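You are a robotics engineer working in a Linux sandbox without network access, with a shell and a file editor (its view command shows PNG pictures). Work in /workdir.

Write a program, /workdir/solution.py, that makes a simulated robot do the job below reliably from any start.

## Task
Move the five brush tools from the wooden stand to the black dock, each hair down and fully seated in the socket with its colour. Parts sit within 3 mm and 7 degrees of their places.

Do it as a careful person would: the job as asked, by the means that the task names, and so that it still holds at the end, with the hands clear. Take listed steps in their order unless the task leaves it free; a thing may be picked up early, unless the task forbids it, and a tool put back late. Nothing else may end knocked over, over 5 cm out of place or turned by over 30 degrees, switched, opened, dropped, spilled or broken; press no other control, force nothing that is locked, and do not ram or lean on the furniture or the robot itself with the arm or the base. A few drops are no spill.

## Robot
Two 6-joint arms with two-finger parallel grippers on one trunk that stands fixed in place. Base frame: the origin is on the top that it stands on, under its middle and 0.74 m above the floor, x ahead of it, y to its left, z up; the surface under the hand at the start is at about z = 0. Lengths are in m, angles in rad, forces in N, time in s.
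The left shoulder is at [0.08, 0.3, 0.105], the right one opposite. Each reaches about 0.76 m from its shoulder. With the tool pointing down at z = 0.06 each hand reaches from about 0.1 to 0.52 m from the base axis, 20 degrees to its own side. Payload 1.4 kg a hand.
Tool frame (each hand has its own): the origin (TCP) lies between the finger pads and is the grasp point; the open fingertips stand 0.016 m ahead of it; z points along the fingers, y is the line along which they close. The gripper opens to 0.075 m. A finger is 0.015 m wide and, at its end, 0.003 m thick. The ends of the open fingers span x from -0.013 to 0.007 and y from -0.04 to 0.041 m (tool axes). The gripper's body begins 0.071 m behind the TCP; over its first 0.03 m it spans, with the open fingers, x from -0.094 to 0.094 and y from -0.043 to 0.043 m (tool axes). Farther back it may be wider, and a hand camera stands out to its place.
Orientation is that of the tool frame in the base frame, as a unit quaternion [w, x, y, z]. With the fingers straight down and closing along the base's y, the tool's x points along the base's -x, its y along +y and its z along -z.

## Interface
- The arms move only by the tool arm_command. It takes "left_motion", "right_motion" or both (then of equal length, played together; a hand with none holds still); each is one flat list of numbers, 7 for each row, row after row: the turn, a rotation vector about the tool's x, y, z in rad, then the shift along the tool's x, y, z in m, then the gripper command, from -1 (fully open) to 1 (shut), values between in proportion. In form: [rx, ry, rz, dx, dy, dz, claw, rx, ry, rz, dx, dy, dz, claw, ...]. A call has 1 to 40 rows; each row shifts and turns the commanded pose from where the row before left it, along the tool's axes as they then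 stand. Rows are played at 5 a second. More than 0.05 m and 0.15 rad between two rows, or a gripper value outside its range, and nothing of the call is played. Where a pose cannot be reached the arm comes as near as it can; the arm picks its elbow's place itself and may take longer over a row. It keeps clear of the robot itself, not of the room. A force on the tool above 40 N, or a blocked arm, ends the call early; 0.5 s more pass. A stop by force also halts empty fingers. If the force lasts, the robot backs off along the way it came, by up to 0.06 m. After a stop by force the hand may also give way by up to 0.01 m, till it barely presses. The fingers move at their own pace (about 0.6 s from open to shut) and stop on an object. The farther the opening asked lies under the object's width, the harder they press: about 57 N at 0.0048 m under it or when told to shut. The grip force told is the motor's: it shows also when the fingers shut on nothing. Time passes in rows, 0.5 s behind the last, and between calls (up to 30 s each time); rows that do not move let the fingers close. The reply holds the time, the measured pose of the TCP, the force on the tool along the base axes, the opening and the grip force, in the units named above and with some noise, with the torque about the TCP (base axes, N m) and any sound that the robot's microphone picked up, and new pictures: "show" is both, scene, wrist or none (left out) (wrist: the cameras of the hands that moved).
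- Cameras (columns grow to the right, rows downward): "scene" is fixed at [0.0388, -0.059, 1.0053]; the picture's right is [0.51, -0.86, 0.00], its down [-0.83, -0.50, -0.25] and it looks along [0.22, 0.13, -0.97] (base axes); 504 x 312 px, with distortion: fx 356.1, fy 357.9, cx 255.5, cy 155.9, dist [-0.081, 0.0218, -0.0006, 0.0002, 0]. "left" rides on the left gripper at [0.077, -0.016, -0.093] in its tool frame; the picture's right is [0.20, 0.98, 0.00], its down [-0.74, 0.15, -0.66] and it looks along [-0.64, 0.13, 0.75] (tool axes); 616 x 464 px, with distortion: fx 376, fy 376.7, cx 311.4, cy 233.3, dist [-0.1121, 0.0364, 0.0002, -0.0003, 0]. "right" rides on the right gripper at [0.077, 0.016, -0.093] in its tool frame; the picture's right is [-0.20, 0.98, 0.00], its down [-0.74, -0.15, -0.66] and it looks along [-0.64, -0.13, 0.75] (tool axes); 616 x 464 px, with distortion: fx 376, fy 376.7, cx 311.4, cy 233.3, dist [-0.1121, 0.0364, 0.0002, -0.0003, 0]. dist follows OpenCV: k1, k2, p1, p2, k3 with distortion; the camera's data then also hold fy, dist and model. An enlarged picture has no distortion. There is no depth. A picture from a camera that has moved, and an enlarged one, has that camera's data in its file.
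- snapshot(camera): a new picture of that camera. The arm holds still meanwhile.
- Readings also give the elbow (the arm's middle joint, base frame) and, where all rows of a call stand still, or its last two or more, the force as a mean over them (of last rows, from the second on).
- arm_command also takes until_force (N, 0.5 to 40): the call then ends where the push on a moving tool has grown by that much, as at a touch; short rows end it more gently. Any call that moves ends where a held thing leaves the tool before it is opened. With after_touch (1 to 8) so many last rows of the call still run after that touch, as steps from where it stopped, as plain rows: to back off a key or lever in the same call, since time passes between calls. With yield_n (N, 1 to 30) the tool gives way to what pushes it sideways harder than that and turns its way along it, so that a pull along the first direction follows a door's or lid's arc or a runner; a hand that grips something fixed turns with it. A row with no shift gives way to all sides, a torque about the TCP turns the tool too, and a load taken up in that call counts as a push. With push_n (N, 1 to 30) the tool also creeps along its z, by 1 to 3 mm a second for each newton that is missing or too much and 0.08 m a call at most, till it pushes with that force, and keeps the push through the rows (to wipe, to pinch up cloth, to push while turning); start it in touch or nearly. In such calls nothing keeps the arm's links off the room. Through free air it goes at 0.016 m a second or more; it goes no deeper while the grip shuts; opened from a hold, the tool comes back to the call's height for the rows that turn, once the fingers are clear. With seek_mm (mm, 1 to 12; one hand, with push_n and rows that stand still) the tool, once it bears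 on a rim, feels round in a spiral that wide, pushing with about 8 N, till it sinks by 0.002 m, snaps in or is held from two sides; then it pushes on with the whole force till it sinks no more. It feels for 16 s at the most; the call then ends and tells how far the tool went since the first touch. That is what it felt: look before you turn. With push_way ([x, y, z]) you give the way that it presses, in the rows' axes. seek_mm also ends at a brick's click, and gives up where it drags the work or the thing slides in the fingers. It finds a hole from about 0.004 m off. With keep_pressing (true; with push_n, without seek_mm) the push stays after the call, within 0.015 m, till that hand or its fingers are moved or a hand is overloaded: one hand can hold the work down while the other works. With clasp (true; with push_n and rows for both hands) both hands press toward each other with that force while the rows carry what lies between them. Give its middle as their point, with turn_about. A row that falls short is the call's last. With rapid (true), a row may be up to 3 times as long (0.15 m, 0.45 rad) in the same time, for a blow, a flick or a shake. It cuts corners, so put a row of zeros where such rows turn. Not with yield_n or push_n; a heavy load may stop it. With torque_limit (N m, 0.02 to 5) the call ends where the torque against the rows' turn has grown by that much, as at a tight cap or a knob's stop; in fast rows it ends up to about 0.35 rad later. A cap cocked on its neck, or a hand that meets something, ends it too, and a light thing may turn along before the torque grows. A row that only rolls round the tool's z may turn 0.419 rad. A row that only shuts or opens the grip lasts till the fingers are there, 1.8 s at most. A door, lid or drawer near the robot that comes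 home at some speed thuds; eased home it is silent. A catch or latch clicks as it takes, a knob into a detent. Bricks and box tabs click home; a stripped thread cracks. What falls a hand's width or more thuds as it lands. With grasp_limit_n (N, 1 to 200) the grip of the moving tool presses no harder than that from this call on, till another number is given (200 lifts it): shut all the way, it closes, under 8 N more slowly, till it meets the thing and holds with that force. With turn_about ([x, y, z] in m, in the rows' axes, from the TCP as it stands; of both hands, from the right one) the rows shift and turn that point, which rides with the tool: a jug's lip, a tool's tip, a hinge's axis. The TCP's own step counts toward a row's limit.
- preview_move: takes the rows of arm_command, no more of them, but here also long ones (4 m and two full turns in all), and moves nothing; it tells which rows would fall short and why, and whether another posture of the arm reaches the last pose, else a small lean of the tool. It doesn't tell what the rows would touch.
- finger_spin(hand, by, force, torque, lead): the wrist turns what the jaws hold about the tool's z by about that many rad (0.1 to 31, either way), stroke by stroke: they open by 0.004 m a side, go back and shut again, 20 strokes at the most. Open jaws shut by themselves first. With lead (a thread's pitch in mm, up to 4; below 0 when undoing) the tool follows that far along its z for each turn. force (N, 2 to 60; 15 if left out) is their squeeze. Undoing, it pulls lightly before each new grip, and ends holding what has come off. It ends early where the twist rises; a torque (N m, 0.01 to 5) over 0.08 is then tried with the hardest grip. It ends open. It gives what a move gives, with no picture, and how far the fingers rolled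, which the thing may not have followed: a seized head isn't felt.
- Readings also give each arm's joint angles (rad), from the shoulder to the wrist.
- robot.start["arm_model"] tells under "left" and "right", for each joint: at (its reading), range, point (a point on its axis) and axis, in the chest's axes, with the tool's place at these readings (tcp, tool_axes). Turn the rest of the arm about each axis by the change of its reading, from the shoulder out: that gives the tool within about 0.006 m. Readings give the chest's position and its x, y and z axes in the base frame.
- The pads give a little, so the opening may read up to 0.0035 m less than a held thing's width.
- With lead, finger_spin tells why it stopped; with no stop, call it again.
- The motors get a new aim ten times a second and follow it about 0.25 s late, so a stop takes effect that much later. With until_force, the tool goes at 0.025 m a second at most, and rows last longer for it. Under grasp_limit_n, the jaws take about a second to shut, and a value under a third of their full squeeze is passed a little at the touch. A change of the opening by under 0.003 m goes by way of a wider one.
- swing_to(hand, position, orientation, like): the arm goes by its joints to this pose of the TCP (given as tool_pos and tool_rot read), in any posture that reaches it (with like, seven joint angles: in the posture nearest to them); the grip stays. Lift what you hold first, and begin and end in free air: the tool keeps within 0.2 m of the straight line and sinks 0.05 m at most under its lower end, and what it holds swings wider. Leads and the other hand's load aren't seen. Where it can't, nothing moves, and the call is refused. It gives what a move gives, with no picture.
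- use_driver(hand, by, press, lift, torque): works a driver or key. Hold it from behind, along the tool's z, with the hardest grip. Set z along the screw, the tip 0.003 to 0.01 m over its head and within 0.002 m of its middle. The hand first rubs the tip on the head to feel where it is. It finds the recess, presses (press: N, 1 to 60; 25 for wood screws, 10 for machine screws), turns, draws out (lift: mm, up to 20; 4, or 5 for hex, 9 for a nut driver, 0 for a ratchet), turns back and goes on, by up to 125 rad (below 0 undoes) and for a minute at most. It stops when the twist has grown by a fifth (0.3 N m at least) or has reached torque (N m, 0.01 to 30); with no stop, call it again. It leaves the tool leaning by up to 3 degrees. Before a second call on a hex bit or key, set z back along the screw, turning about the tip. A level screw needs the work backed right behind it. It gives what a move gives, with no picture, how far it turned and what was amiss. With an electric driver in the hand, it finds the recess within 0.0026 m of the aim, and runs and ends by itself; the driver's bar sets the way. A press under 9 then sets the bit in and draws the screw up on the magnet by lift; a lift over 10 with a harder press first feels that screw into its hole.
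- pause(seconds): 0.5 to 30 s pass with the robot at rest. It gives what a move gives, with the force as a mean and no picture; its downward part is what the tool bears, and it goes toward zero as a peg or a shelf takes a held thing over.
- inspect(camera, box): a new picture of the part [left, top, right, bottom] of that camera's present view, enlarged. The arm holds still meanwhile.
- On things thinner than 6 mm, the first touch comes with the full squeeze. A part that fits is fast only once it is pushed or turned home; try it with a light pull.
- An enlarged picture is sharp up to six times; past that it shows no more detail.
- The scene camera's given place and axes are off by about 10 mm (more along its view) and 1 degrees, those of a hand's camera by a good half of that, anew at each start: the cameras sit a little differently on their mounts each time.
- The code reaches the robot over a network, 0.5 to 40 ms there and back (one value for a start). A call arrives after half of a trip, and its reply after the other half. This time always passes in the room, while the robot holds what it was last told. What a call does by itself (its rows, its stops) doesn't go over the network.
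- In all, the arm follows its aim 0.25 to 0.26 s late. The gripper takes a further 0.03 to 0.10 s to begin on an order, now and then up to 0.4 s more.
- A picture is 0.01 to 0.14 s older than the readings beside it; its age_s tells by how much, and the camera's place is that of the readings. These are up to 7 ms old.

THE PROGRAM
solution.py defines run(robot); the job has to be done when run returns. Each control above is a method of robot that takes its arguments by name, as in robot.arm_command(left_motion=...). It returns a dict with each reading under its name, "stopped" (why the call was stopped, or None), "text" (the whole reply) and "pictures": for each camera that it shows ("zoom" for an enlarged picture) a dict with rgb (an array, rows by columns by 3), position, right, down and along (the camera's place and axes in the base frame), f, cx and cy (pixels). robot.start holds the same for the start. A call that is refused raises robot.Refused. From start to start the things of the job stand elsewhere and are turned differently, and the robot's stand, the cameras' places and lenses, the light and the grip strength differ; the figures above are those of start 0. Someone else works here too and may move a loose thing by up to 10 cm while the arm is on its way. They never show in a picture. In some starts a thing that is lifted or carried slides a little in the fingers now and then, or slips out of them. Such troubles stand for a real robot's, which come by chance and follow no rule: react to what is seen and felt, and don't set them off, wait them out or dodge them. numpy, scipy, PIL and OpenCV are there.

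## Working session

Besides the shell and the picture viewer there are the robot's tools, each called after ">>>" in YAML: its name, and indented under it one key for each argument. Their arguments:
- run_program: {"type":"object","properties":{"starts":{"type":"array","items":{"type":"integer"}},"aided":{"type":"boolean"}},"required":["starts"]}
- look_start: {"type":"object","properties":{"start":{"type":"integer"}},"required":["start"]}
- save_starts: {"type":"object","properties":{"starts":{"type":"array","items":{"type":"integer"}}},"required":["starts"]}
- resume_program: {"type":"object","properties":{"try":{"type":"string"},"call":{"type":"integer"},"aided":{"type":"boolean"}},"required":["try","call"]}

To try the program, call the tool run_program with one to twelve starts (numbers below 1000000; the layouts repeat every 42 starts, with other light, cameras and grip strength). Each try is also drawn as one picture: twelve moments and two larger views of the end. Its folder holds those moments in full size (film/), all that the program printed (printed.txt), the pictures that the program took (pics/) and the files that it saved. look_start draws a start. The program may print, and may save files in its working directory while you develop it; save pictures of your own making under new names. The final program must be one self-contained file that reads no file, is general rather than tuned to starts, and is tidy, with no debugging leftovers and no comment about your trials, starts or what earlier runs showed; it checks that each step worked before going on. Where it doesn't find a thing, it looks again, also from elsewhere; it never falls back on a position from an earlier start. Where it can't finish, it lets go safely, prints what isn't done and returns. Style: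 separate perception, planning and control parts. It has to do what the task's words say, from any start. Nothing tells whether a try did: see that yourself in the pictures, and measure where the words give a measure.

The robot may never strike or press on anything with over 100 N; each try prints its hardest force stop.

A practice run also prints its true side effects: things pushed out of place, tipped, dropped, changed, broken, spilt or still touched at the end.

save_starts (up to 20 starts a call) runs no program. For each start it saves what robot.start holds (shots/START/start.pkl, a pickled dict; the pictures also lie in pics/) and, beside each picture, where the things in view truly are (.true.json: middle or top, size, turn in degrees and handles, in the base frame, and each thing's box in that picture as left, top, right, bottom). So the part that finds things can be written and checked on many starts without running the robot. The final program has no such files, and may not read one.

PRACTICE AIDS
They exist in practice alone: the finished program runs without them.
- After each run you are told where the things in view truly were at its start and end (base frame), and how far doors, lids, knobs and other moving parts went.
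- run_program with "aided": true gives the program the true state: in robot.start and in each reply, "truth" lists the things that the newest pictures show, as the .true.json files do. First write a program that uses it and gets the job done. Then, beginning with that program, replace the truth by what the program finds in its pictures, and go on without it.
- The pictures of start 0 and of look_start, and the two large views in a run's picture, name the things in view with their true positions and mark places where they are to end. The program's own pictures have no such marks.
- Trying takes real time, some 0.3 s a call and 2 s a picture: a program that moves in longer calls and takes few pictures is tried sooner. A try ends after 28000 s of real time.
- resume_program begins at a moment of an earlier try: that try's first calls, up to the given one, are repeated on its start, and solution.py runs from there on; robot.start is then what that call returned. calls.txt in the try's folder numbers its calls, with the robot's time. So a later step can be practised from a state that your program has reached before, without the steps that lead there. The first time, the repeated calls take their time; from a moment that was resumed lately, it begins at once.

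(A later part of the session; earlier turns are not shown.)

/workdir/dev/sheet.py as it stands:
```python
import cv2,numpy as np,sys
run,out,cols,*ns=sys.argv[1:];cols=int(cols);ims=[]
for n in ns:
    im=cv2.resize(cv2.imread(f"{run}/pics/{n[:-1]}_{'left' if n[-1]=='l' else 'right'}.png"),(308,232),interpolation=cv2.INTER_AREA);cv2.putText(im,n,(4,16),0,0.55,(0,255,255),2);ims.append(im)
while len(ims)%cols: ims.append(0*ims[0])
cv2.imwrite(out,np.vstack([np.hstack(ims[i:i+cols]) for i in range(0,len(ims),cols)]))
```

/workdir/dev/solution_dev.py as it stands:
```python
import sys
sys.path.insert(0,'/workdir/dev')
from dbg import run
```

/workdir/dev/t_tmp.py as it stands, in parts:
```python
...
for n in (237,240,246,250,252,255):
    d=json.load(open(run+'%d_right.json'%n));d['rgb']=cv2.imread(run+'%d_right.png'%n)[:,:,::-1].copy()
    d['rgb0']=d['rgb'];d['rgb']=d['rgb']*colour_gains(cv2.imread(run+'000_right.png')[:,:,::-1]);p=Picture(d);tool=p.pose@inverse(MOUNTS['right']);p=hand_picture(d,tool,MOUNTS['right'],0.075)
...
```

```bash
cd /workdir/dev; cat dbg.py P.py replay.py; cat exp_rescue.py
```

```text
"""Dev wrapper: runs src with logging to dbg.txt, overlays and a record of all replies."""
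import P,traceback,functools,os
from P import *
LOG=[];REC=[];CUR={'n':0,'t':0,'pic':None}
def log(*a): LOG.append('[%d %.0f] '%(CUR['n'],CUR['t'])+' '.join(map(str,a)))
class Proxy:
    def __init__(s,r):
        s.r=r;s.start=dict(r.start);s.Refused=r.Refused;s.start['pictures']=dict(s.start.get('pictures',{}))
        for a in('left','right'):
            if a not in s.start['pictures']: s.start['pictures'][a]=r.snapshot(camera=a)['pictures'][a]
        REC.append(('start',{},s.start))
    def __getattr__(s,n):
        def f(**k):
            rep=getattr(s.r,n)(**k);CUR['n']+=1;CUR['t']=rep.get('t',CUR['t']);REC.append((n,k,rep))
            if rep.get('stopped'): log('STOPPED',rep['stopped'])
            snd=[l for l in rep.get('text','').split('\n') if 'sound' in l.lower() or 'hear' in l.lower()]
            if snd: log('SOUND',snd)
            return rep
        return f
def wrap(owner,name,after=None,before=None):
    if not hasattr(owner,name): return
    f=getattr(owner,name)
    def g(*a,**k):
        if before: before(*a,**k)
        try: r=f(*a,**k)
        except P.Setback as e:
            if not hasattr(e,'logged'): e.logged=1;log('SETBACK in',name,':',e)
            raise
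        if after: after(r,*a,**k)
        return r
    setattr(owner,name,g)
def overlay(p,shape,others):
    if not SAVE: return
    p._im=draw(p,[shape],others,1.0,im=getattr(p,'_im',None));cv2.imwrite('o%03d.jpg'%CUR['n'],p._im)
SAVE=True
def a_fix(r,p,shape,guess,others,*a): log('  fixture %.2f %d'%(r.share,r.count),fmt(offset(guess,r.pose)));p._im=None;overlay(p,shape.placed(r.pose),others);FIX.append((CUR['n'],p.pose,p.hidden.astype(bool),shape,guess,others,tuple(r)))
HELD=[];FIX=[]
def a_held(r,p,c,tool,guess,others):
    tr=[(x['centre'],x['tilt']) for x in REC[-1][2].get('truth',[]) if x['name'].startswith(c)]
    log('  held',fmt(offset(tool,r@inverse(guess)@tool)),'lean %.1f'%np.degrees(lean_of(r)),tr)
    HELD.append((CUR['n'],c,inverse(tool)@p.pose,tool,inverse(tool)@guess,CUR.get('G')))
wrap(P.Job,'grasp',after=lambda r,job,arm,*a:CUR.update(G=arm.load))
def a_block(r,p,c,guess,others,*a):
    if not CUR.get('quiet'): log('  block',c,'%.2f %d'%(r.share,r.count),fmt(offset(guess,r.pose)))
def b_rb(*a): CUR['quiet']=1
def a_rb(r,*a): CUR['quiet']=0;log('  blocks',{c:(int(i),round(np.degrees(f)%180)) for c,(i,f) in r.items()})
def a_play(r,arm,cmds,**k): log('    play',arm.side[0],len(cmds),'z %.4f'%arm.pose[2,3],'lag',fmt(np.r_[offset(arm.command,arm.read_pose)[:3],arm.read_pose[:3,3]-arm.command[:3,3]]),arm.reading('wrist_force'),arm.opening,k or '')
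def a_settle(r,arm,pose,point=(0,0,0),*a,**k): log('  settled',np.round((moved(arm.pose,point)-moved(pose,point))*1e3,1),'%.1f'%np.degrees(gap(arm.pose,pose)[1]))
wrap(P,'locate_fixture',a_fix);wrap(P,'locate_held',a_held);wrap(P,'locate_block',a_block);wrap(P,'read_blocks',a_rb,b_rb)
wrap(P,'locate_mount',lambda r,d,m,o:log('  mount %.2f'%r.share,fmt(offset(m,r.pose))))
wrap(P,'search_table',lambda r,*a:log('  table %.2f'%r[0],np.round(r[1][:2,3],3).tolist(),'%.0f'%np.degrees(yaw_of(r[1]))))
wrap(P,'read_labels',lambda r,*a:log('  labels',r))
wrap(P.Planner,'next_move',lambda m,*a:log('MOVE',m and (m.colour,m.side,grip_across(m.grip),round(np.degrees(math.acos(-m.grip[2,2]))),m.target.fixture,int(m.target.index))))
wrap(P.Planner,'refuge',lambda m,*a:a[-1]<0 and log('REFUGE',m))
def pz(b): return b is not None and (np.round(b[:3,3],3).tolist(),'axis',np.round(b[:3,2],2).tolist(),'xz %.2f'%b[2,0])
def tr_of(c): return [(x['centre'],x['tilt'],x['yaw']) for x in REC[-1][2].get('truth',[]) if x['name'].startswith(c)]
def a_spot(r,ps):
    if r[0]>0.9 or len(ps)>1: log('  spot',len(ps),'%.2f'%r[0],pz(r[1]))
    if len(ps)>1: p=ps[-1].picture;p._im=None;overlay(p,head_shape(CUR.get('c','red')).placed(r[1]),ps[0].others)
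wrap(P,'patches_in',lambda r,p,c,*a:CUR.update(c=c));wrap(P,'fit_brush',a_spot);wrap(P.Lookout,'find_loose',lambda r,L,c:log('FOUND',r,r and pz(L.world.loose[c]),tr_of(c)));wrap(P,'locate_loose',lambda r,p,c,*a:log('  loose',np.round(moved(r.pose,(0,0,-.011)),4).tolist(),tr_of(c)))
wrap(P.Rescue,'choices',lambda r,R,b,e:(CUR.update(R=R),r or log('TAKE None')));wrap(P.Job,'gather',before=lambda J,arm,c,h,w:log('TAKE',arm.side,(h.kind,round(np.degrees(tilt_of(h.grip))),'w %.3f cost %.2f'%(h.width,CUR['R'].access(arm.side,J.world.loose[c],h)))));wrap(P.Arm,'can_come',lambda r,*a:r or log('  refused',REC[-1][2].get('text','')[:150]))
wrap(P.Rescue,'clearing',lambda r,*a:log('CLEARING',pz(r)));wrap(P.Rescue,'way_out',lambda r,*a:log('  way out',np.round(r,3).tolist()))
wrap(P.Arm,'play',a_play);wrap(P.Arm,'settle',a_settle)
for n in('travel','head_for','aim','follow','take_hold'): wrap(P.Arm,n)
for C in(P.Job,P.Lookout):
  for n in dir(C):
    if n[0]!='_' and n not in('patches','take','take_in','over','missing','obstacles','search','clues','step','read','work','planner') and callable(getattr(C,n)): wrap(C,n,before=functools.partial(lambda n,*a,**k:log(n.upper(),*[x for x in a if isinstance(x,(str,int))]),n))
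def run(robot):
    t0=time.time()
    try: P.run(Proxy(robot))
    except BaseException: log(traceback.format_exc());print(traceback.format_exc()[-110:])
    finally:
        open('dbg.txt','w').write('\n'.join(LOG)+'\n')
        for n,k,r in REC:
            for p in r.get('pictures',{}).values(): p['rgb']=np.asarray(p['rgb'],np.uint8)
        pickle.dump(REC,open('rec.pkl','wb'));pickle.dump(HELD,open('held.pkl','wb'));pickle.dump([(*x[:2],np.packbits(x[2]),*x[3:]) for x in FIX],open('fix.pkl','wb'));print('real %.0f s'%(time.time()-t0),'setbacks',sum('SETBACK' in l for l in LOG))
import glob,pickle,json,sys,time
from scipy.optimize import least_squares
for _f in sorted(glob.glob('/workdir/src/*.py')): exec(compile(open(_f).read(),_f,'exec'))
np.set_printoptions(suppress=True,linewidth=200,precision=2)
def draw(picture,shapes,others=(),scale=2,reach=3,im=None):
    if im is None: im=cv2.resize((np.clip(picture.rgb[:,:,::-1],0,1)**0.8*255).astype(np.uint8),None,fx=scale,fy=scale,interpolation=cv2.INTER_CUBIC)
    for sh in shapes:
        e=expected_edges(picture,sh,others);px=e.pixels
        if not len(px): continue
        d,f=find_edges(picture,e,reach)
        for p,dd,ff in zip(px,d,f):
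            c=(0,255,0) if ff and abs(dd)<1.5 else (0,165,255) if ff else (255,0,255)
            cv2.circle(im,tuple(np.int32(((p+0.5)*scale-0.5)*16)),20,c,-1,cv2.LINE_AA,4)
    return im
def tool_of(r,a):
    q=r[a+'_tool_rot'];return frame(Rotation.from_quat([*q[1:],q[0]]).as_matrix(),r[a+'_tool_pos'])
def fmt(s): return str(np.round(np.r_[np.degrees(s[:3]),np.array(s[3:])*1e3],1))
def sheet(path,ims,cols):
    ims=list(ims)
    while len(ims)%cols: ims.append(np.zeros_like(ims[0]))
    cv2.imwrite(path,np.vstack([np.hstack(ims[r:r+cols]) for r in range(0,len(ims),cols)]))
"""Re-runs the sightings of a recorded run through the present EKF and fits."""
from P import *
import P
def load(run):
    R=pickle.load(open(f'/workdir/runs/{run}/rec.pkl','rb'));F=pickle.load(open(f'/workdir/runs/{run}/fix.pkl','rb'));return R,F
def replay(run,show=True):
    R,F=load(run);st=R[0][2];K={a:Kinematics(st['arm_model'][a],np.array(st['chest position'])) for a in MOUNTS};w=World(K)
    SIG=[];last={};calls={};M={a:(MOUNTS[a],0) for a in MOUNTS};corr={};rows=[];ims=[]
    for f in F: calls.setdefault(f[0],[]).append(f)
    rep=st
    for n,(name,k,r) in enumerate(R):
        if name!='snapshot': rep=r;continue
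        a=k['camera'];data=r['pictures'][a];op=rep[a+'_opening']
        if op>0.073 and M[a][1]<0.93:
            f=locate_mount(data,MOUNTS[a],op)
            if f.share>M[a][1]: M[a]=f.pose,f.share
        if n not in calls: continue
        _,cam,hid,shape,guess,others,fit,*_=calls[n][-1];survey=len(calls[n])>1
        for b in list(shape.boxes)+list(others): b.__dict__.setdefault('outlined',True)
        if shape.boxes[0].surface=='dark': d=dock_shape(COLOURS);shape=Shape(d.boxes+shape.boxes[4:],d.lines,d.spots)
        fx='stand' if shape.boxes[0].surface=='wood' else 'dock';j=K[a].solve(tool_of(rep,a));tool=K[a].true_pose(j)
        p=hand_picture(data,tool,M[a][0],op);T=p.pose@inverse(cam);others=[b.placed(T) for b in others]
        if survey:
            f=locate_fixture(p,shape,T@fit[0],others)
            if fx not in w.found and f.share>0.75: w.put(fx,f.pose)
            if fx not in w.found: continue
        else: f=locate_fixture(p,shape,w.pose(fx),others,w.doubt(a,j,fx),tool)
        e=offset(w.tool_from(a,j,fx,w.state),inverse(f.pose)@tool);S=w.doubt(a,j,fx);m=e@np.linalg.solve(S,e)
        if show: print(n,a[0],fx,'S' if survey else ' ','%.2f %d (was %.2f)'%(f.share,f.count,fit[1]),fmt(e),'m %.0f'%m,'dock',np.round(w.state[27:29],4)*1e3 if survey else '')
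        rows.append((n,survey,fx,f.share,f.count,m,*e))
        if f.share<0.72: cv2.imwrite('/workdir/tmp/r%s_%03d.jpg'%(run.split('start')[1],n),draw(p,[shape.placed(f.pose)],others,1.0))
        if is_sure(f,0.75): SIG.append((a,j,fx,inverse(tool)@f.pose,survey,op,n))
        if is_sure(f,0.62): w.take_in(a,j,fx,inverse(tool)@f.pose)
    print(run,np.round(w.state[:24]*([57.3]*9+[1e3]*3+[57.3]*9+[1e3]*3),1).tolist() if show else '')
    pickle.dump(SIG,open(f'/workdir/tmp/sig_{run}.pkl','wb'))
    return rows
if __name__=='__main__':
    for r in sys.argv[1:]: replay(r)
"""Practice only: the full job, with each brush let go once somewhere along its first carry."""
import dbg,P
from P import *
DONE=set();thread=P.Job.thread;COUNT=2
def dropping(job,arm,seat):
    w=job.world
    if arm.colour not in DONE and len(DONE)<COUNT:
        DONE.add(arm.colour);rng=np.random.default_rng(int(abs(w.state[24])*1e6))
        if len(DONE)>1 or rng.random()<0.7:
            end=before_seat(arm.kinematics,w.seat_pose(seat),inverse(arm.load),HOVER+0.004,w.boxes(seat.fixture))
            start,arm.correction=arm.pose,np.eye(4);way=air_way(arm.kinematics,start,end,arm.tip,*arm.spheres())
            arm.follow(way[:rng.integers(1,len(way)+1)]);dbg.log('PRACTICE DROP',arm.colour);arm.work_fingers(0.05);arm.work_fingers(0)
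    thread(job,arm,seat)
P.Job.thread=dropping
run=dbg.run
```

```bash
cd /workdir/src; cat f_planning.py d_finding.py
```

```text
# ---------------------------------------------------------------- planning: which hand moves which brush

GRIP_HEIGHT = 0.022
GRIP_ROOM = 0.006
TILTS = np.radians(np.arange(10, 61, 5))
STEEP = 0.85  # beyond this tilt the hand's camera hangs so low that it needs room beside the fixtures
HOVER = BRUSH_DROP + 0.012
ENTRY = TENON[2] + 0.005
HIDDEN_COST = 0.6

Move = namedtuple("Move", "colour side grip target")


def grip_pose(quarter, tilt):
    """The tool in a brush's frame. Even quarters close across the block's short side."""
    return hand_pose((0, 0, GRIP_HEIGHT), quarter * math.pi / 2, tilt)


def tilt_of(grip):
    """How far a grip leans; above zero the hand's camera goes down toward the hair."""
    return math.atan2(-grip[2, 0], -grip[2, 2])


def on_block(grip):
    return grip[2, 3] > -TENON[2]


def can_seat(grip):
    """Whether a grip is square on the block and lets the hand's camera see the whole brush."""
    return on_block(grip) and np.abs(grip[:2, 1]).max() > 0.995 and -0.2 < tilt_of(grip) < 1.25


def grip_across(grip):
    return int(abs(grip[0, 1]) > abs(grip[1, 1]))


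def grip_width(across):
    return BLOCK[1 - across]


def squared(load, face):
    """A brush's pose in tool axes once the pads have brought a face of it, given by its normal, flat between them."""
    load = turned(load, Rotation.align_vectors([(0, 1, 0)], [load[:3, :3] @ face])[0].as_rotvec(), np.zeros(3))
    return shifted(load, (0, -load[1, 3], 0))


def over_seat(kinematics, seat_pose, grip, height, margin=0.025, most_lean=0.2):
    """The tool's pose for a brush at some height over a seat, or None if that is out of reach.

    The brush may lean about the place where it passes the opening: a little, and more once its tenon is out.
    """
    pivot = seat_pose[:3, 3] + (0, 0, max(height - BRUSH_DROP, -0.004))
    most = np.interp(height, (ENTRY, ENTRY + 0.03), (0.05, most_lean))
    return kinematics.within_reach(raised(seat_pose, height) @ grip, pivot, most, margin)


class Planner:
    """Finds the cheapest moves that bring all seated brushes home.

    A brush that no single grip can bring to its socket is set down on the way, in a free hole or
    socket, and gripped anew there by either hand.
    """

    def __init__(self, world, mounts, barred):
        self.world, self.mounts, self.barred = world, mounts, barred
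        self.colours = list(world.seats)
        self.grips = list(itertools.product(mounts, range(4), TILTS))
        self.hands = {(side, across): hand_spheres(mounts[side], grip_width(across) + 2 * GRIP_ROOM)
                      for side in mounts for across in (0, 1)}
        self.goals = [world.goal(colour) for colour in self.colours]
        self.seats = list(world.seats.values()) + [Seat("dock", index, 0.0) for index in range(5)]
        self.seats += [Seat("stand", index, yaw) for index in range(5) for yaw in np.radians(np.arange(0, 180, 15))]
        self.taken = list(world.seats.values()) + self.goals
        self.blocks = [world.room_of(seat) for seat in self.taken]
        self.fixed = [box.placed(world.pose(name))
                      for name, shape in (("stand", stand_shape()), ("dock", dock_shape(COLOURS))) for box in shape.boxes]
        self.fixed += [TABLE, *world.robot_boxes()]
        self.loose = world.loose_boxes()
        table = np.array([[self.stance(seat, side, grip_pose(quarter, tilt)) for side, quarter, tilt in self.grips]
                          for seat in self.seats])
        self.costs, self.hindered, self.hidden = table[..., 0], table[..., 1].astype(int), table[..., 2].astype(int)
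        self.known = {}

    def stance(self, seat, side, grip, least_margin=0.05):
        """What a grip at a seat costs, and as bits which taken seats would be in the hand's way and in its view."""
        kinematics, pose, across = self.world.kinematics[side], self.world.seat_pose(seat), grip_across(grip)
        margin = min(kinematics.margin(raised(pose, height) @ grip) for height in (ENTRY, 0))
        if margin < least_margin or over_seat(kinematics, pose, grip, HOVER, least_margin + 0.03, 0.1) is None:
            return np.inf, 0, 0
        middles, radii = self.hands[side, across]
        middles = moved(pose @ grip, middles)
        room = np.min([box.distance(middles) for box in self.fixed], axis=0) - radii
        if room.min() < 0:
            return np.inf, 0, 0
        hindered = sum(1 << bit for bit, (other, box) in enumerate(zip(self.taken, self.blocks))
                       if other[:2] == seat[:2] or (box.distance(middles) < radii).any())
        sight = np.linspace(middles[0], moved(pose, grip[:3, 3]), 8)
        hidden = sum(1 << bit for bit, box in enumerate(self.blocks) if box.distance(sight).min() < 0)
        tilt = tilt_of(grip)
        cost = 0.7 * max(0.0, tilt - 0.4) ** 2 + 0.1 * abs(tilt - 0.35) + 2.0 * max(0.0, 0.16 - margin)
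        cost += 2.0 * any((box.distance(middles) < radii).any() for box in self.loose)
        cost += 3.0 * (tilt > STEEP) * ramp(room[0], 0.03, 0.0)
        return cost + 0.5 * self.barred.count((seat[:2], side, across)), hindered, hidden

    def refuge(self, colour, side, grip, least_margin):
        """The cost of the best free seat for a brush that is held with this grip, and that seat or None."""
        options, present = [(np.inf, None)], (1 << len(self.colours)) - 1
        for seat, turn in itertools.product(self.seats[len(self.colours):], (0, math.pi)) if can_seat(grip) else ():
            seat = seat._replace(yaw=seat.yaw + turn)
            cost, hindered, hidden = self.stance(seat, side, grip, least_margin)
            if not hindered & present:
                detour = (seat[:2] != self.world.goal(colour)[:2]) + 0.3 * (seat.fixture == "dock")
                options.append((cost + detour + HIDDEN_COST * bool(hidden & present), seat))
        return min(options, key=lambda option: option[0])

    def costs_among(self, present):
        """The costs of all grips at all seats, with brushes in the seats that the bits of present tell."""
        return np.where(self.hindered & present, np.inf, self.costs + HIDDEN_COST * (self.hidden & present > 0))

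    def route(self, brush, done):
        """Cost and first move of one brush's way home, when the brushes in done are home already."""
        count = len(self.colours)
        present = sum(1 << (other + count * (other in done)) for other in range(count) if other != brush)
        costs = self.costs_among(present).reshape(len(self.seats), -1, 2, 2, len(TILTS))
        halves, costs = costs.argmin(axis=2), costs.min(axis=2)
        both = (costs[:, None] + costs[None]).reshape(len(self.seats), len(self.seats), -1)
        steps = 1 + both.min(axis=2)
        goal = count + self.goals[brush].index
        rest = np.where(np.arange(len(self.seats)) == goal, 0.0, np.inf)
        for _ in range(2):
            rest[count:] = np.minimum(rest, (steps + rest).min(axis=1))[count:]
        target = (steps[brush] + rest).argmin()
        arm, across, tilt = np.unravel_index(both[brush, target].argmin(), costs.shape[1:])
        quarter, last = (2 * halves[seat, arm, across, tilt] + across for seat in (brush, target))
        seat = self.seats[target]
        move = Move(self.colours[brush], self.grips[arm * 4 * len(TILTS)][0], grip_pose(quarter, TILTS[tilt]),
                    seat._replace(yaw=wrapped(seat.yaw + (last - quarter) * math.pi / 2)))
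        return steps[brush, target] + rest[target], move

    def best(self, done):
        """Cost and first move of the best order for the rest. Leaving a brush out costs much."""
        if done not in self.known:
            options = [(20.0 * (len(self.colours) - len(done)), None)]
            for brush in set(range(len(self.colours))) - done:
                cost, move = self.route(brush, done)
                if cost < np.inf:
                    options.append((cost + self.best(done | {brush})[0], move))
            self.known[done] = min(options, key=lambda option: option[0])
        return self.known[done]

    def visit(self, colour):
        """The move that grips a brush in its seat and leaves it there, or None."""
        brush = self.colours.index(colour)
        present = (1 << len(self.colours)) - 1 - (1 << brush)
        costs = self.costs_among(present)[brush]
        side, quarter, tilt = self.grips[costs.argmin()]
        seat = self.seats[brush]
        return Move(colour, side, grip_pose(quarter, tilt), seat) if costs.min() < np.inf else None

    def next_move(self):
        return self.best(frozenset(index for index, colour in enumerate(self.colours) if self.world.is_home(colour)))[1]
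# ---------------------------------------------------------------- perception: finding things

# How far things may be off from where they are expected: turns, then shifts.
MOUNTED = covariance_of(0.015, 0.015, 0.015, 0.005, 0.005, 0.009)
SEATED = covariance_of(0.005, 0.005, 0.15, 0.001, 0.001, 0.0005)
ABOUT_SEATED = covariance_of(0.03, 0.03, 0.15, 0.004, 0.004, 0.003)
ASKEW = covariance_of(0.05, 0.05, 0.05, 0.001, 0.001, 0.006)
HELD = covariance_of(0.008, 0.09, 0.008, 0.004, 0.0006, 0.004)
SPOTTED = covariance_of(0.06, 0.06, 0.06, 0.008, 0.008, 0.025)


def locate_mount(data, mount, opening):
    """Where a hand's camera really sits on its gripper, told by the fingers in its picture."""
    picture = Picture(data, mount)
    fingers = fingers_shape(opening, picture.eye)
    start = search_pose(picture, fingers, np.eye(4), MOUNTED, 10, mount)
    fit = fit_pose(picture, fingers, np.eye(4), MOUNTED, (6, 4, 3, 3), mount, start=start)
    return fit._replace(pose=inverse(fit.pose) @ mount)


def hand_picture(data, tool, mount, opening):
    picture = Picture(data, tool @ mount)
    for side in (-1, 1):
        picture.hide(moved(tool, finger_corners(side, opening)))
    return picture


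def is_sure(fit, share):
    return fit.share >= share and fit.count >= 15


def locate_fixture(picture, shape, guess, others, doubt=None, pivot=None):
    """A fixture near the guess. Where its edges do not simply fall into place, they are searched for.

    Without a doubt given, the guess is one from this picture, which tells least about the distance.
    """
    if doubt is None:
        doubt, pivot = SPOTTED, frame(Rotation.align_vectors([guess[:3, 3] - picture.eye], [(0, 0, 1)])[0].as_matrix(), guess[:3, 3])
    fit = fit_pose(picture, shape, guess, doubt, (14, 10, 7, 5, 3, 3), pivot, others)
    for widening, blur in ((1, 14), (0.3, 7), (3, 20), (0.3, 9)):
        if fit.share < 0.85:
            start = search_pose(picture, shape, guess if widening >= 1 else fit.pose, doubt * widening, blur, pivot, others)
            fit = max(fit, fit_pose(picture, shape, guess, doubt, (7, 5, 3, 3), pivot, others, start), key=lambda fit: fit.share)
    return fit


def locate_block(picture, colour, guess, others, doubt):
    """A brush that sits in a hole or socket."""
    return fit_pose(picture, block_shape(colour), guess, doubt, (12, 8, 5, 3), others=others)


def locate_held(picture, colour, tool, guess, others):
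    """The pose of a brush between the pads, which let it slide and turn only in their own plane."""
    shape = held_shape(colour, moved(inverse(guess), picture.eye))
    picture = picture.copy()
    picture.hidden[:] = 0
    return search_pose(picture, shape, guess, HELD, 4, tool, others)


def read_labels(picture, dock, others):
    """The colours of the dock's sockets in their order, or None if they cannot be told."""
    spots = np.array([(x, y, 0) for x in (-0.012, 0, 0.012) for y in (-0.0215, 0.0215)])
    scores = np.array([[picture.likeness_at(colour, moved(dock, socket + spots), others) for colour in COLOURS]
                       for socket in OPENINGS["dock"]])
    rows, columns = linear_sum_assignment(-scores)
    return [COLOURS[column] for column in columns] if scores[rows, columns].min() > 0.3 else None


def read_blocks(picture, fixture, pose, colours, doubt, others):
    """Which of these brushes sit in the openings of a fixture: {colour: (index, yaw)}."""
    places = [pose @ frame(place=opening) for opening in OPENINGS[fixture]]
    spots = np.array([point for point, _ in unknown_block_shape().spots])
    scores = np.array([[picture.likeness_at(colour, moved(place, spots), others) for colour in colours] for place in places])
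    filled = [(index, colours[column]) for index, column in zip(*linear_sum_assignment(-scores))
              if scores[index, column] > 0.25]
    found = {}
    for index, colour in filled:
        around = [unknown_block_shape().boxes[0].placed(places[other]) for other, _ in filled if other != index]
        yaws = np.radians(np.arange(0, 180, 20)) if fixture == "stand" else [0.0]
        fits = [locate_block(picture, colour, places[index] @ upright((0, 0, 0), yaw), around + others, doubt) for yaw in yaws]
        fit = locate_block(picture, colour, max(fits, key=lambda fit: fit.share).pose, around + others, doubt)
        if fit.share > 0.5 and fit.count >= 8:
            found[colour] = int(index), yaw_of(inverse(pose) @ fit.pose) if fixture == "stand" else 0.0
    return found


def read_fixture(picture, fixture, bare, pose, colours, others):
    """The fixture of this bare shape near the pose, and the brushes in it: each helps to place the other."""
    for doubt in (ABOUT_SEATED, ABOUT_SEATED, SEATED):
        blocks, shape = read_blocks(picture, fixture, pose, colours, doubt, others), bare
        for colour, (index, yaw) in blocks.items():
            shape += block_shape(colour).placed(upright(OPENINGS[fixture][index], yaw))
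        fit = locate_fixture(picture, shape, pose, others)
        pose = fit.pose
    return fit, blocks
```

>>> save_starts:
  starts: [5045,7039]

```text
shots/5045: start.pkl, pics/000_scene.true.json, pics/000_right.true.json, pics/000_left.true.json
shots/7039: start.pkl, pics/000_scene.true.json, pics/000_right.true.json, pics/000_left.true.json
```

```bash
cd /workdir; ls runs/056_start7039/pics | grep png | sed 's/_left.png/l/; s/_right.png/r/' | tr '\n' ' '; echo; grep -n snapshot runs/056_start7039/calls.txt | awk '{printf "%s@%s ", $1, $2}' | sed 's/[0-9]*://g'; ls runs/056_start7039; cat runs/056_start7039/printed.txt
```

```text
000l 000r 000_scene.png 004l 006l 011r 013r 018l 021l 028l 032l 041l 044l 047l 056l 059l 065l 071l 081l 085r 089r 097r 101r 107r 111l 116l 124l 128l 139l 143r 147r 154r 158r 164r 167r 170r 177r 181r 188r 192r 201r 205r 215r 221r 225r 229r 239r 243r 250r 255r 260r 265r 275r 279r 287r 292r 296r 301r 311r 315r 322r 327r 331r 337r 342r 346r 359l 363l 365l 368r 372l 374l 376l 379l 382l 387l 390l 398l 402l 412l 416l 420l 422l 425l 427l 433l 441l 445l 453l 457r 460r 464l 467r 470r 476r 479r 485r 487r 
3@7.2 5@9.1 8@20.8 10@22.8 13@35.8 16@40.5 21@48.3 25@53.0 32@61.5 34@66.5 37@69.4 44@79.3 47@83.2 52@89.0 57@93.3 66@100.9 69@114.5 72@117.4 79@126.6 82@130.6 88@136.4 91@144.7 95@148.3 102@157.1 106@162.0 116@172.5 119@184.6 123@188.2 129@200.3 132@204.3 138@211.9 140@220.7 143@223.7 149@234.6 153@241.7 159@249.2 163@256.0 171@264.5 175@270.1 184@284.9 189@291.5 193@297.8 197@305.9 206@315.8 210@324.1 216@336.6 221@343.3 225@351.0 230@359.6 239@366.9 243@373.0 250@386.6 255@391.1 259@396.7 264@405.1 273@414.6 277@422.6 283@435.0 288@441.6 292@449.1 297@457.5 302@463.9 306@471.5 318@508.9 321@518.8 323@528.2 326@535.6 329@545.3 331@552.8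 333@557.9 336@568.5 338@577.6 343@592.8 346@596.0 353@614.2 357@619.6 367@629.1 371@639.8 374@655.9 376@668.7 379@675.5 381@685.1 386@690.5 394@700.6 398@705.2 406@712.6 409@726.4 412@730.8 416@742.0 419@751.6 422@756.0 427@765.5 430@769.6 436@775.3 438@781.2 calls.txt
film
film.png
pics
printed.txt
solution.py
Trying again: the white brush does not find the opening
Trying again: the white brush does not find the opening
Trying again: the white brush does not find the opening
Trying again: the white brush does not find the opening
Trying again: the white brush does not find the opening
Trying again: the white brush has slipped out of the fingers
Trying again: the white brush is not where it was
Trying again: the stand is not where it was
Trying again: the white brush is not where it was
All five brushes are seated in their sockets.
```

View /workdir/runs/056_start7039/film.png

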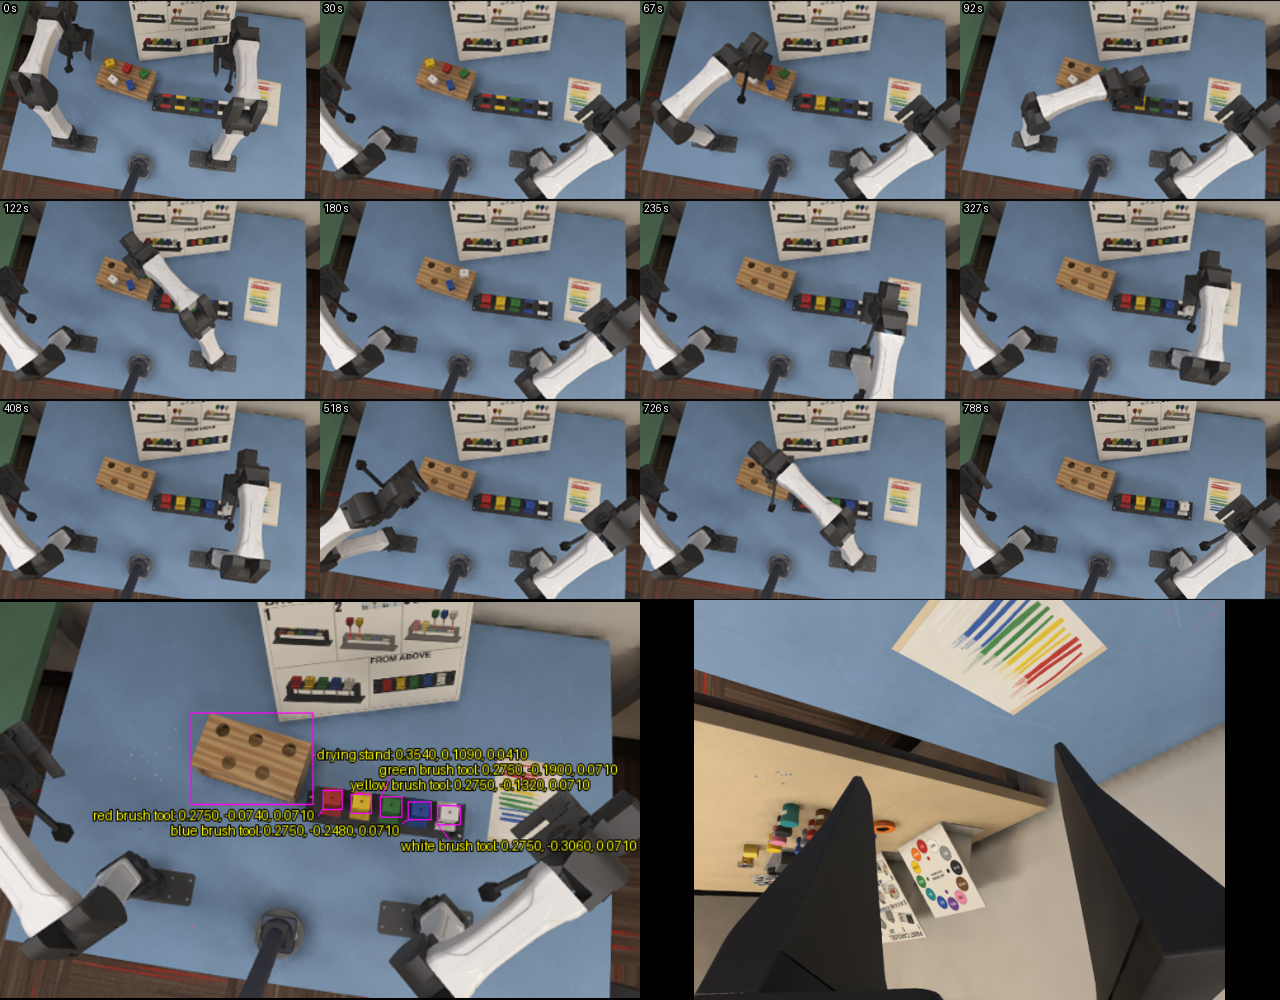

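```bash
cd /workdir; python dev/sheet.py runs/056_start7039 tmp/v.png 4 167r 170r 177r 181r 188r 192r 201r 205r 215r 229r 255r 279r 301r 327r 346r 359l 365l 372l 379l 382l 390l 398l 402l 412l
```

```text
(no output)
```

View /workdir/tmp/v.png

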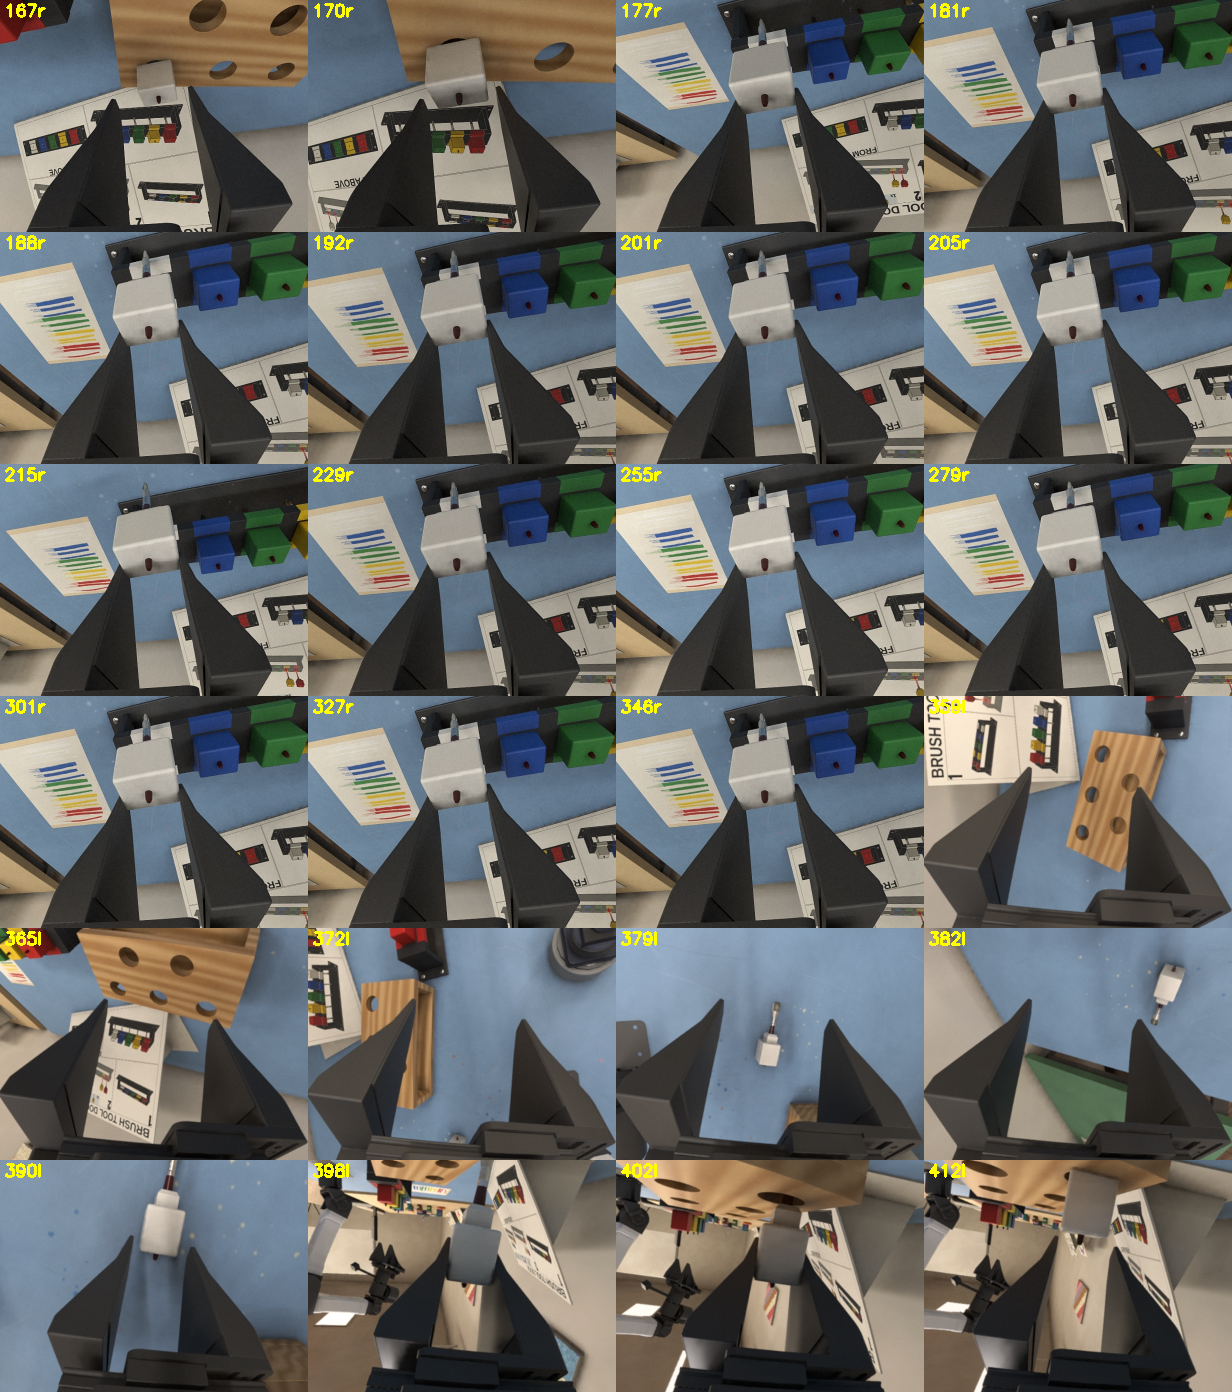

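```bash
cd /workdir; cp dev/solution_dev.py solution.py; python - <<'E'
import cv2,numpy as np
r='runs/056_start7039/pics/'
ims=[cv2.resize(cv2.imread(r+n+'_right.png')[0:260,180:420],None,fx=2,fy=2,interpolation=cv2.INTER_CUBIC) for n in('097','101','154','158','170','177','188','215')]
cv2.imwrite('tmp/v.png',np.vstack([np.hstack(ims[:4]),np.hstack(ims[4:])]))
E
```

```text
(no output)
```

View /workdir/tmp/v.png

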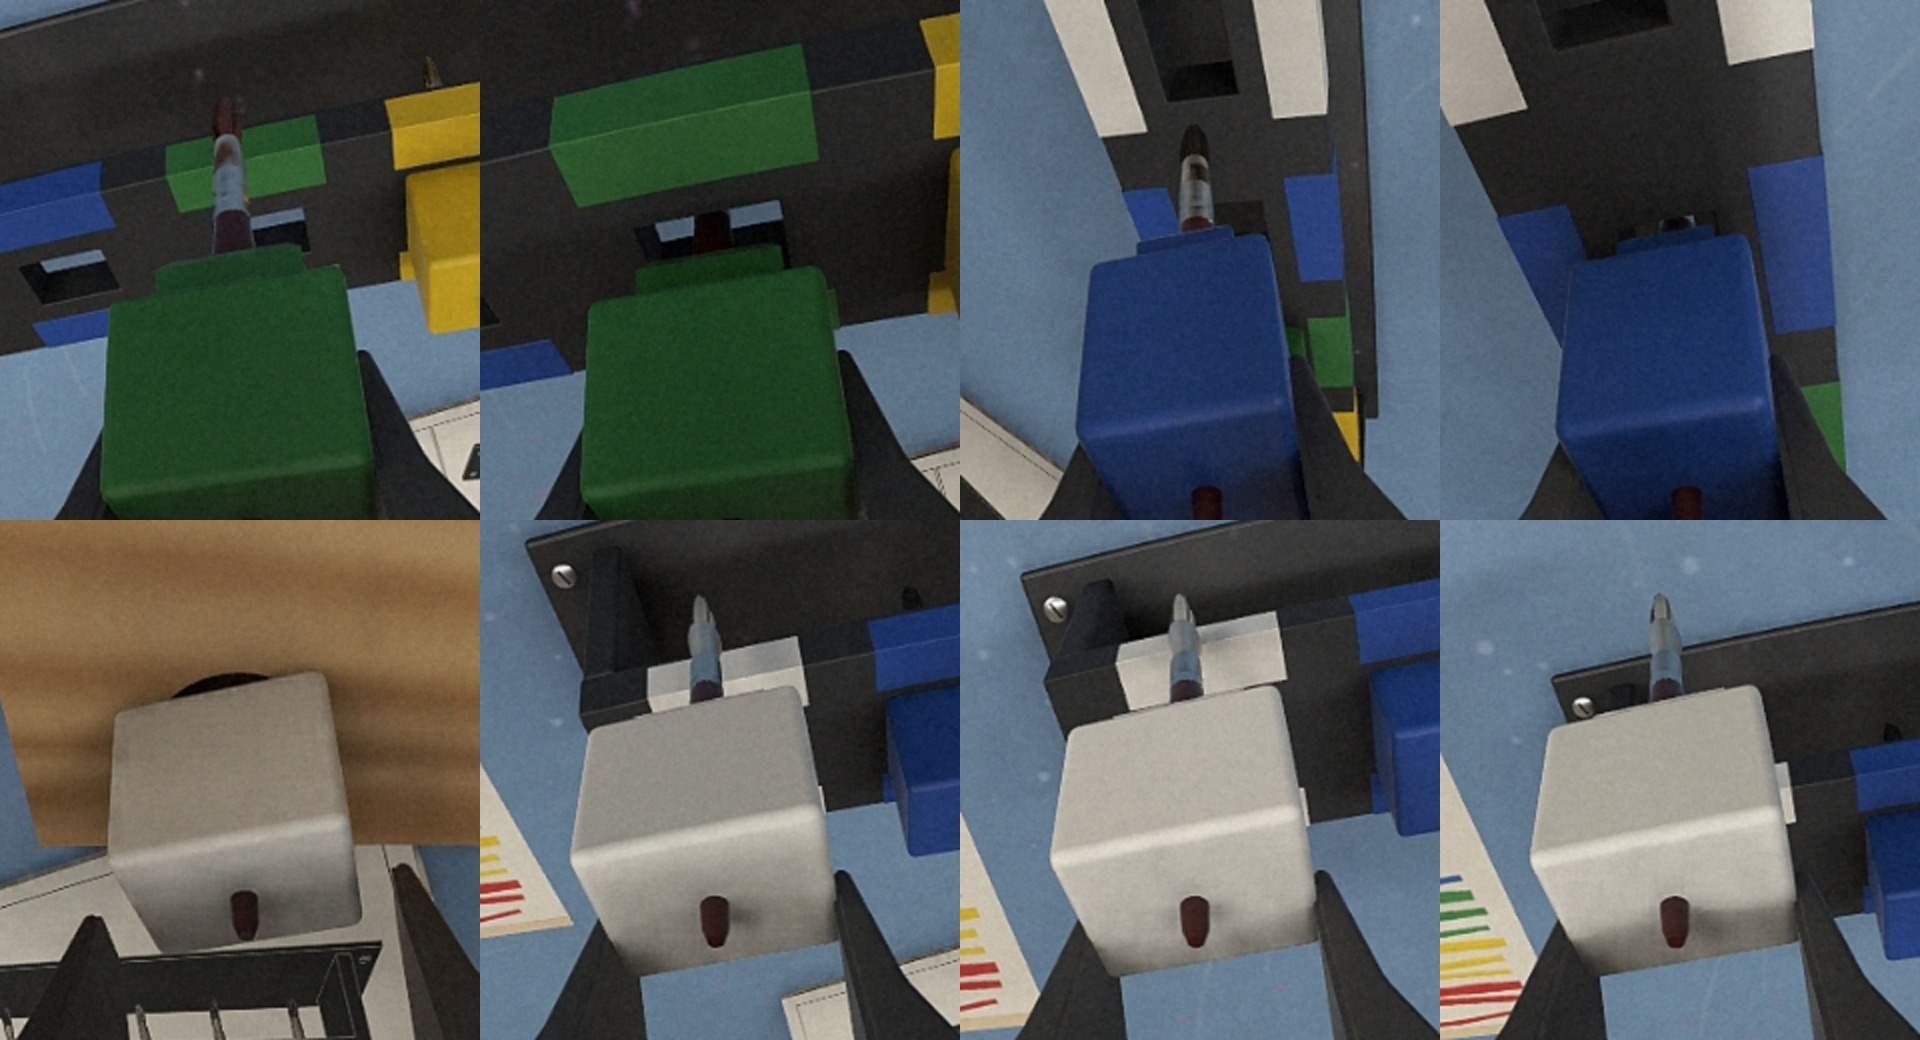

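>>> run_program:
  starts: [7039,5045]
  aided: true

```text
start 7039: the program ran to its end; ended at 249 s after 150 calls; force stops 0; side effects: none; picture: runs/058_start7039/film.png
truly, at the start (base frame, m): yellow brush tool middle [0.398, 0.177, 0.071], turned -65.0 degrees; blue brush tool middle [0.316, 0.078, 0.071], turned -150.0 degrees; red brush tool middle [0.385, 0.103, 0.071], turned -20.0 degrees; white brush tool middle [0.329, 0.151, 0.071], turned -120.0 degrees; green brush tool middle [0.372, 0.029, 0.071], turned -40.0 degrees; drying stand middle [0.354, 0.109, 0.041], turned -100.0 degrees; leaflet middle [0.607, -0.105, 0.133], turned -75.0 degrees
truly, at the end (base frame, m): yellow brush tool middle [0.275, -0.132, 0.071], turned -91.0 degrees; blue brush tool middle [0.275, -0.248, 0.071], turned -90.0 degrees; red brush tool middle [0.275, -0.074, 0.071], turned -90.0 degrees; white brush tool middle [0.275, -0.306, 0.071], turned -90.0 degrees; green brush tool middle [0.275, -0.19, 0.071], turned -90.0 degrees; drying stand middle [0.354, 0.109, 0.041], turned -100.0 degrees
All five brushes are seated in their sockets.
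real 211 s setbacks 0

start 5045: the program ran to its end; ended at 512 s after 250 calls; force stops 0; side effects: none; picture: runs/058_start5045/film.png
truly, at the start (base frame, m): yellow brush tool middle [0.274, 0.139, 0.071], turned -64.0 degrees; blue brush tool middle [0.192, 0.039, 0.071], turned -149.0 degrees; red brush tool middle [0.261, 0.065, 0.071], turned -19.0 degrees; white brush tool middle [0.204, 0.113, 0.071], turned -119.0 degrees; green brush tool middle [0.249, -0.009, 0.071], turned -39.0 degrees; leaflet middle [0.528, -0.055, 0.133], turned -86.0 degrees; drying stand middle [0.23, 0.07, 0.041], turned -99.0 degrees
truly, at the end (base frame, m): yellow brush tool middle [0.325, -0.232, 0.071], turned -90.0 degrees; blue brush tool middle [0.325, -0.348, 0.071], turned 90.0 degrees; red brush tool middle [0.325, -0.174, 0.071], turned -90.0 degrees; white brush tool middle [0.325, -0.406, 0.071], turned 90.0 degrees; green brush tool middle [0.325, -0.29, 0.071], turned 90.0 degrees; drying stand middle [0.23, 0.07, 0.041], turned -99.0 degrees
Trying again: the blue brush is not where it was
Trying again: the blue brush does not lie where it seemed to
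All five brushes are seated in their sockets.
real 432 s setbacks 2
```

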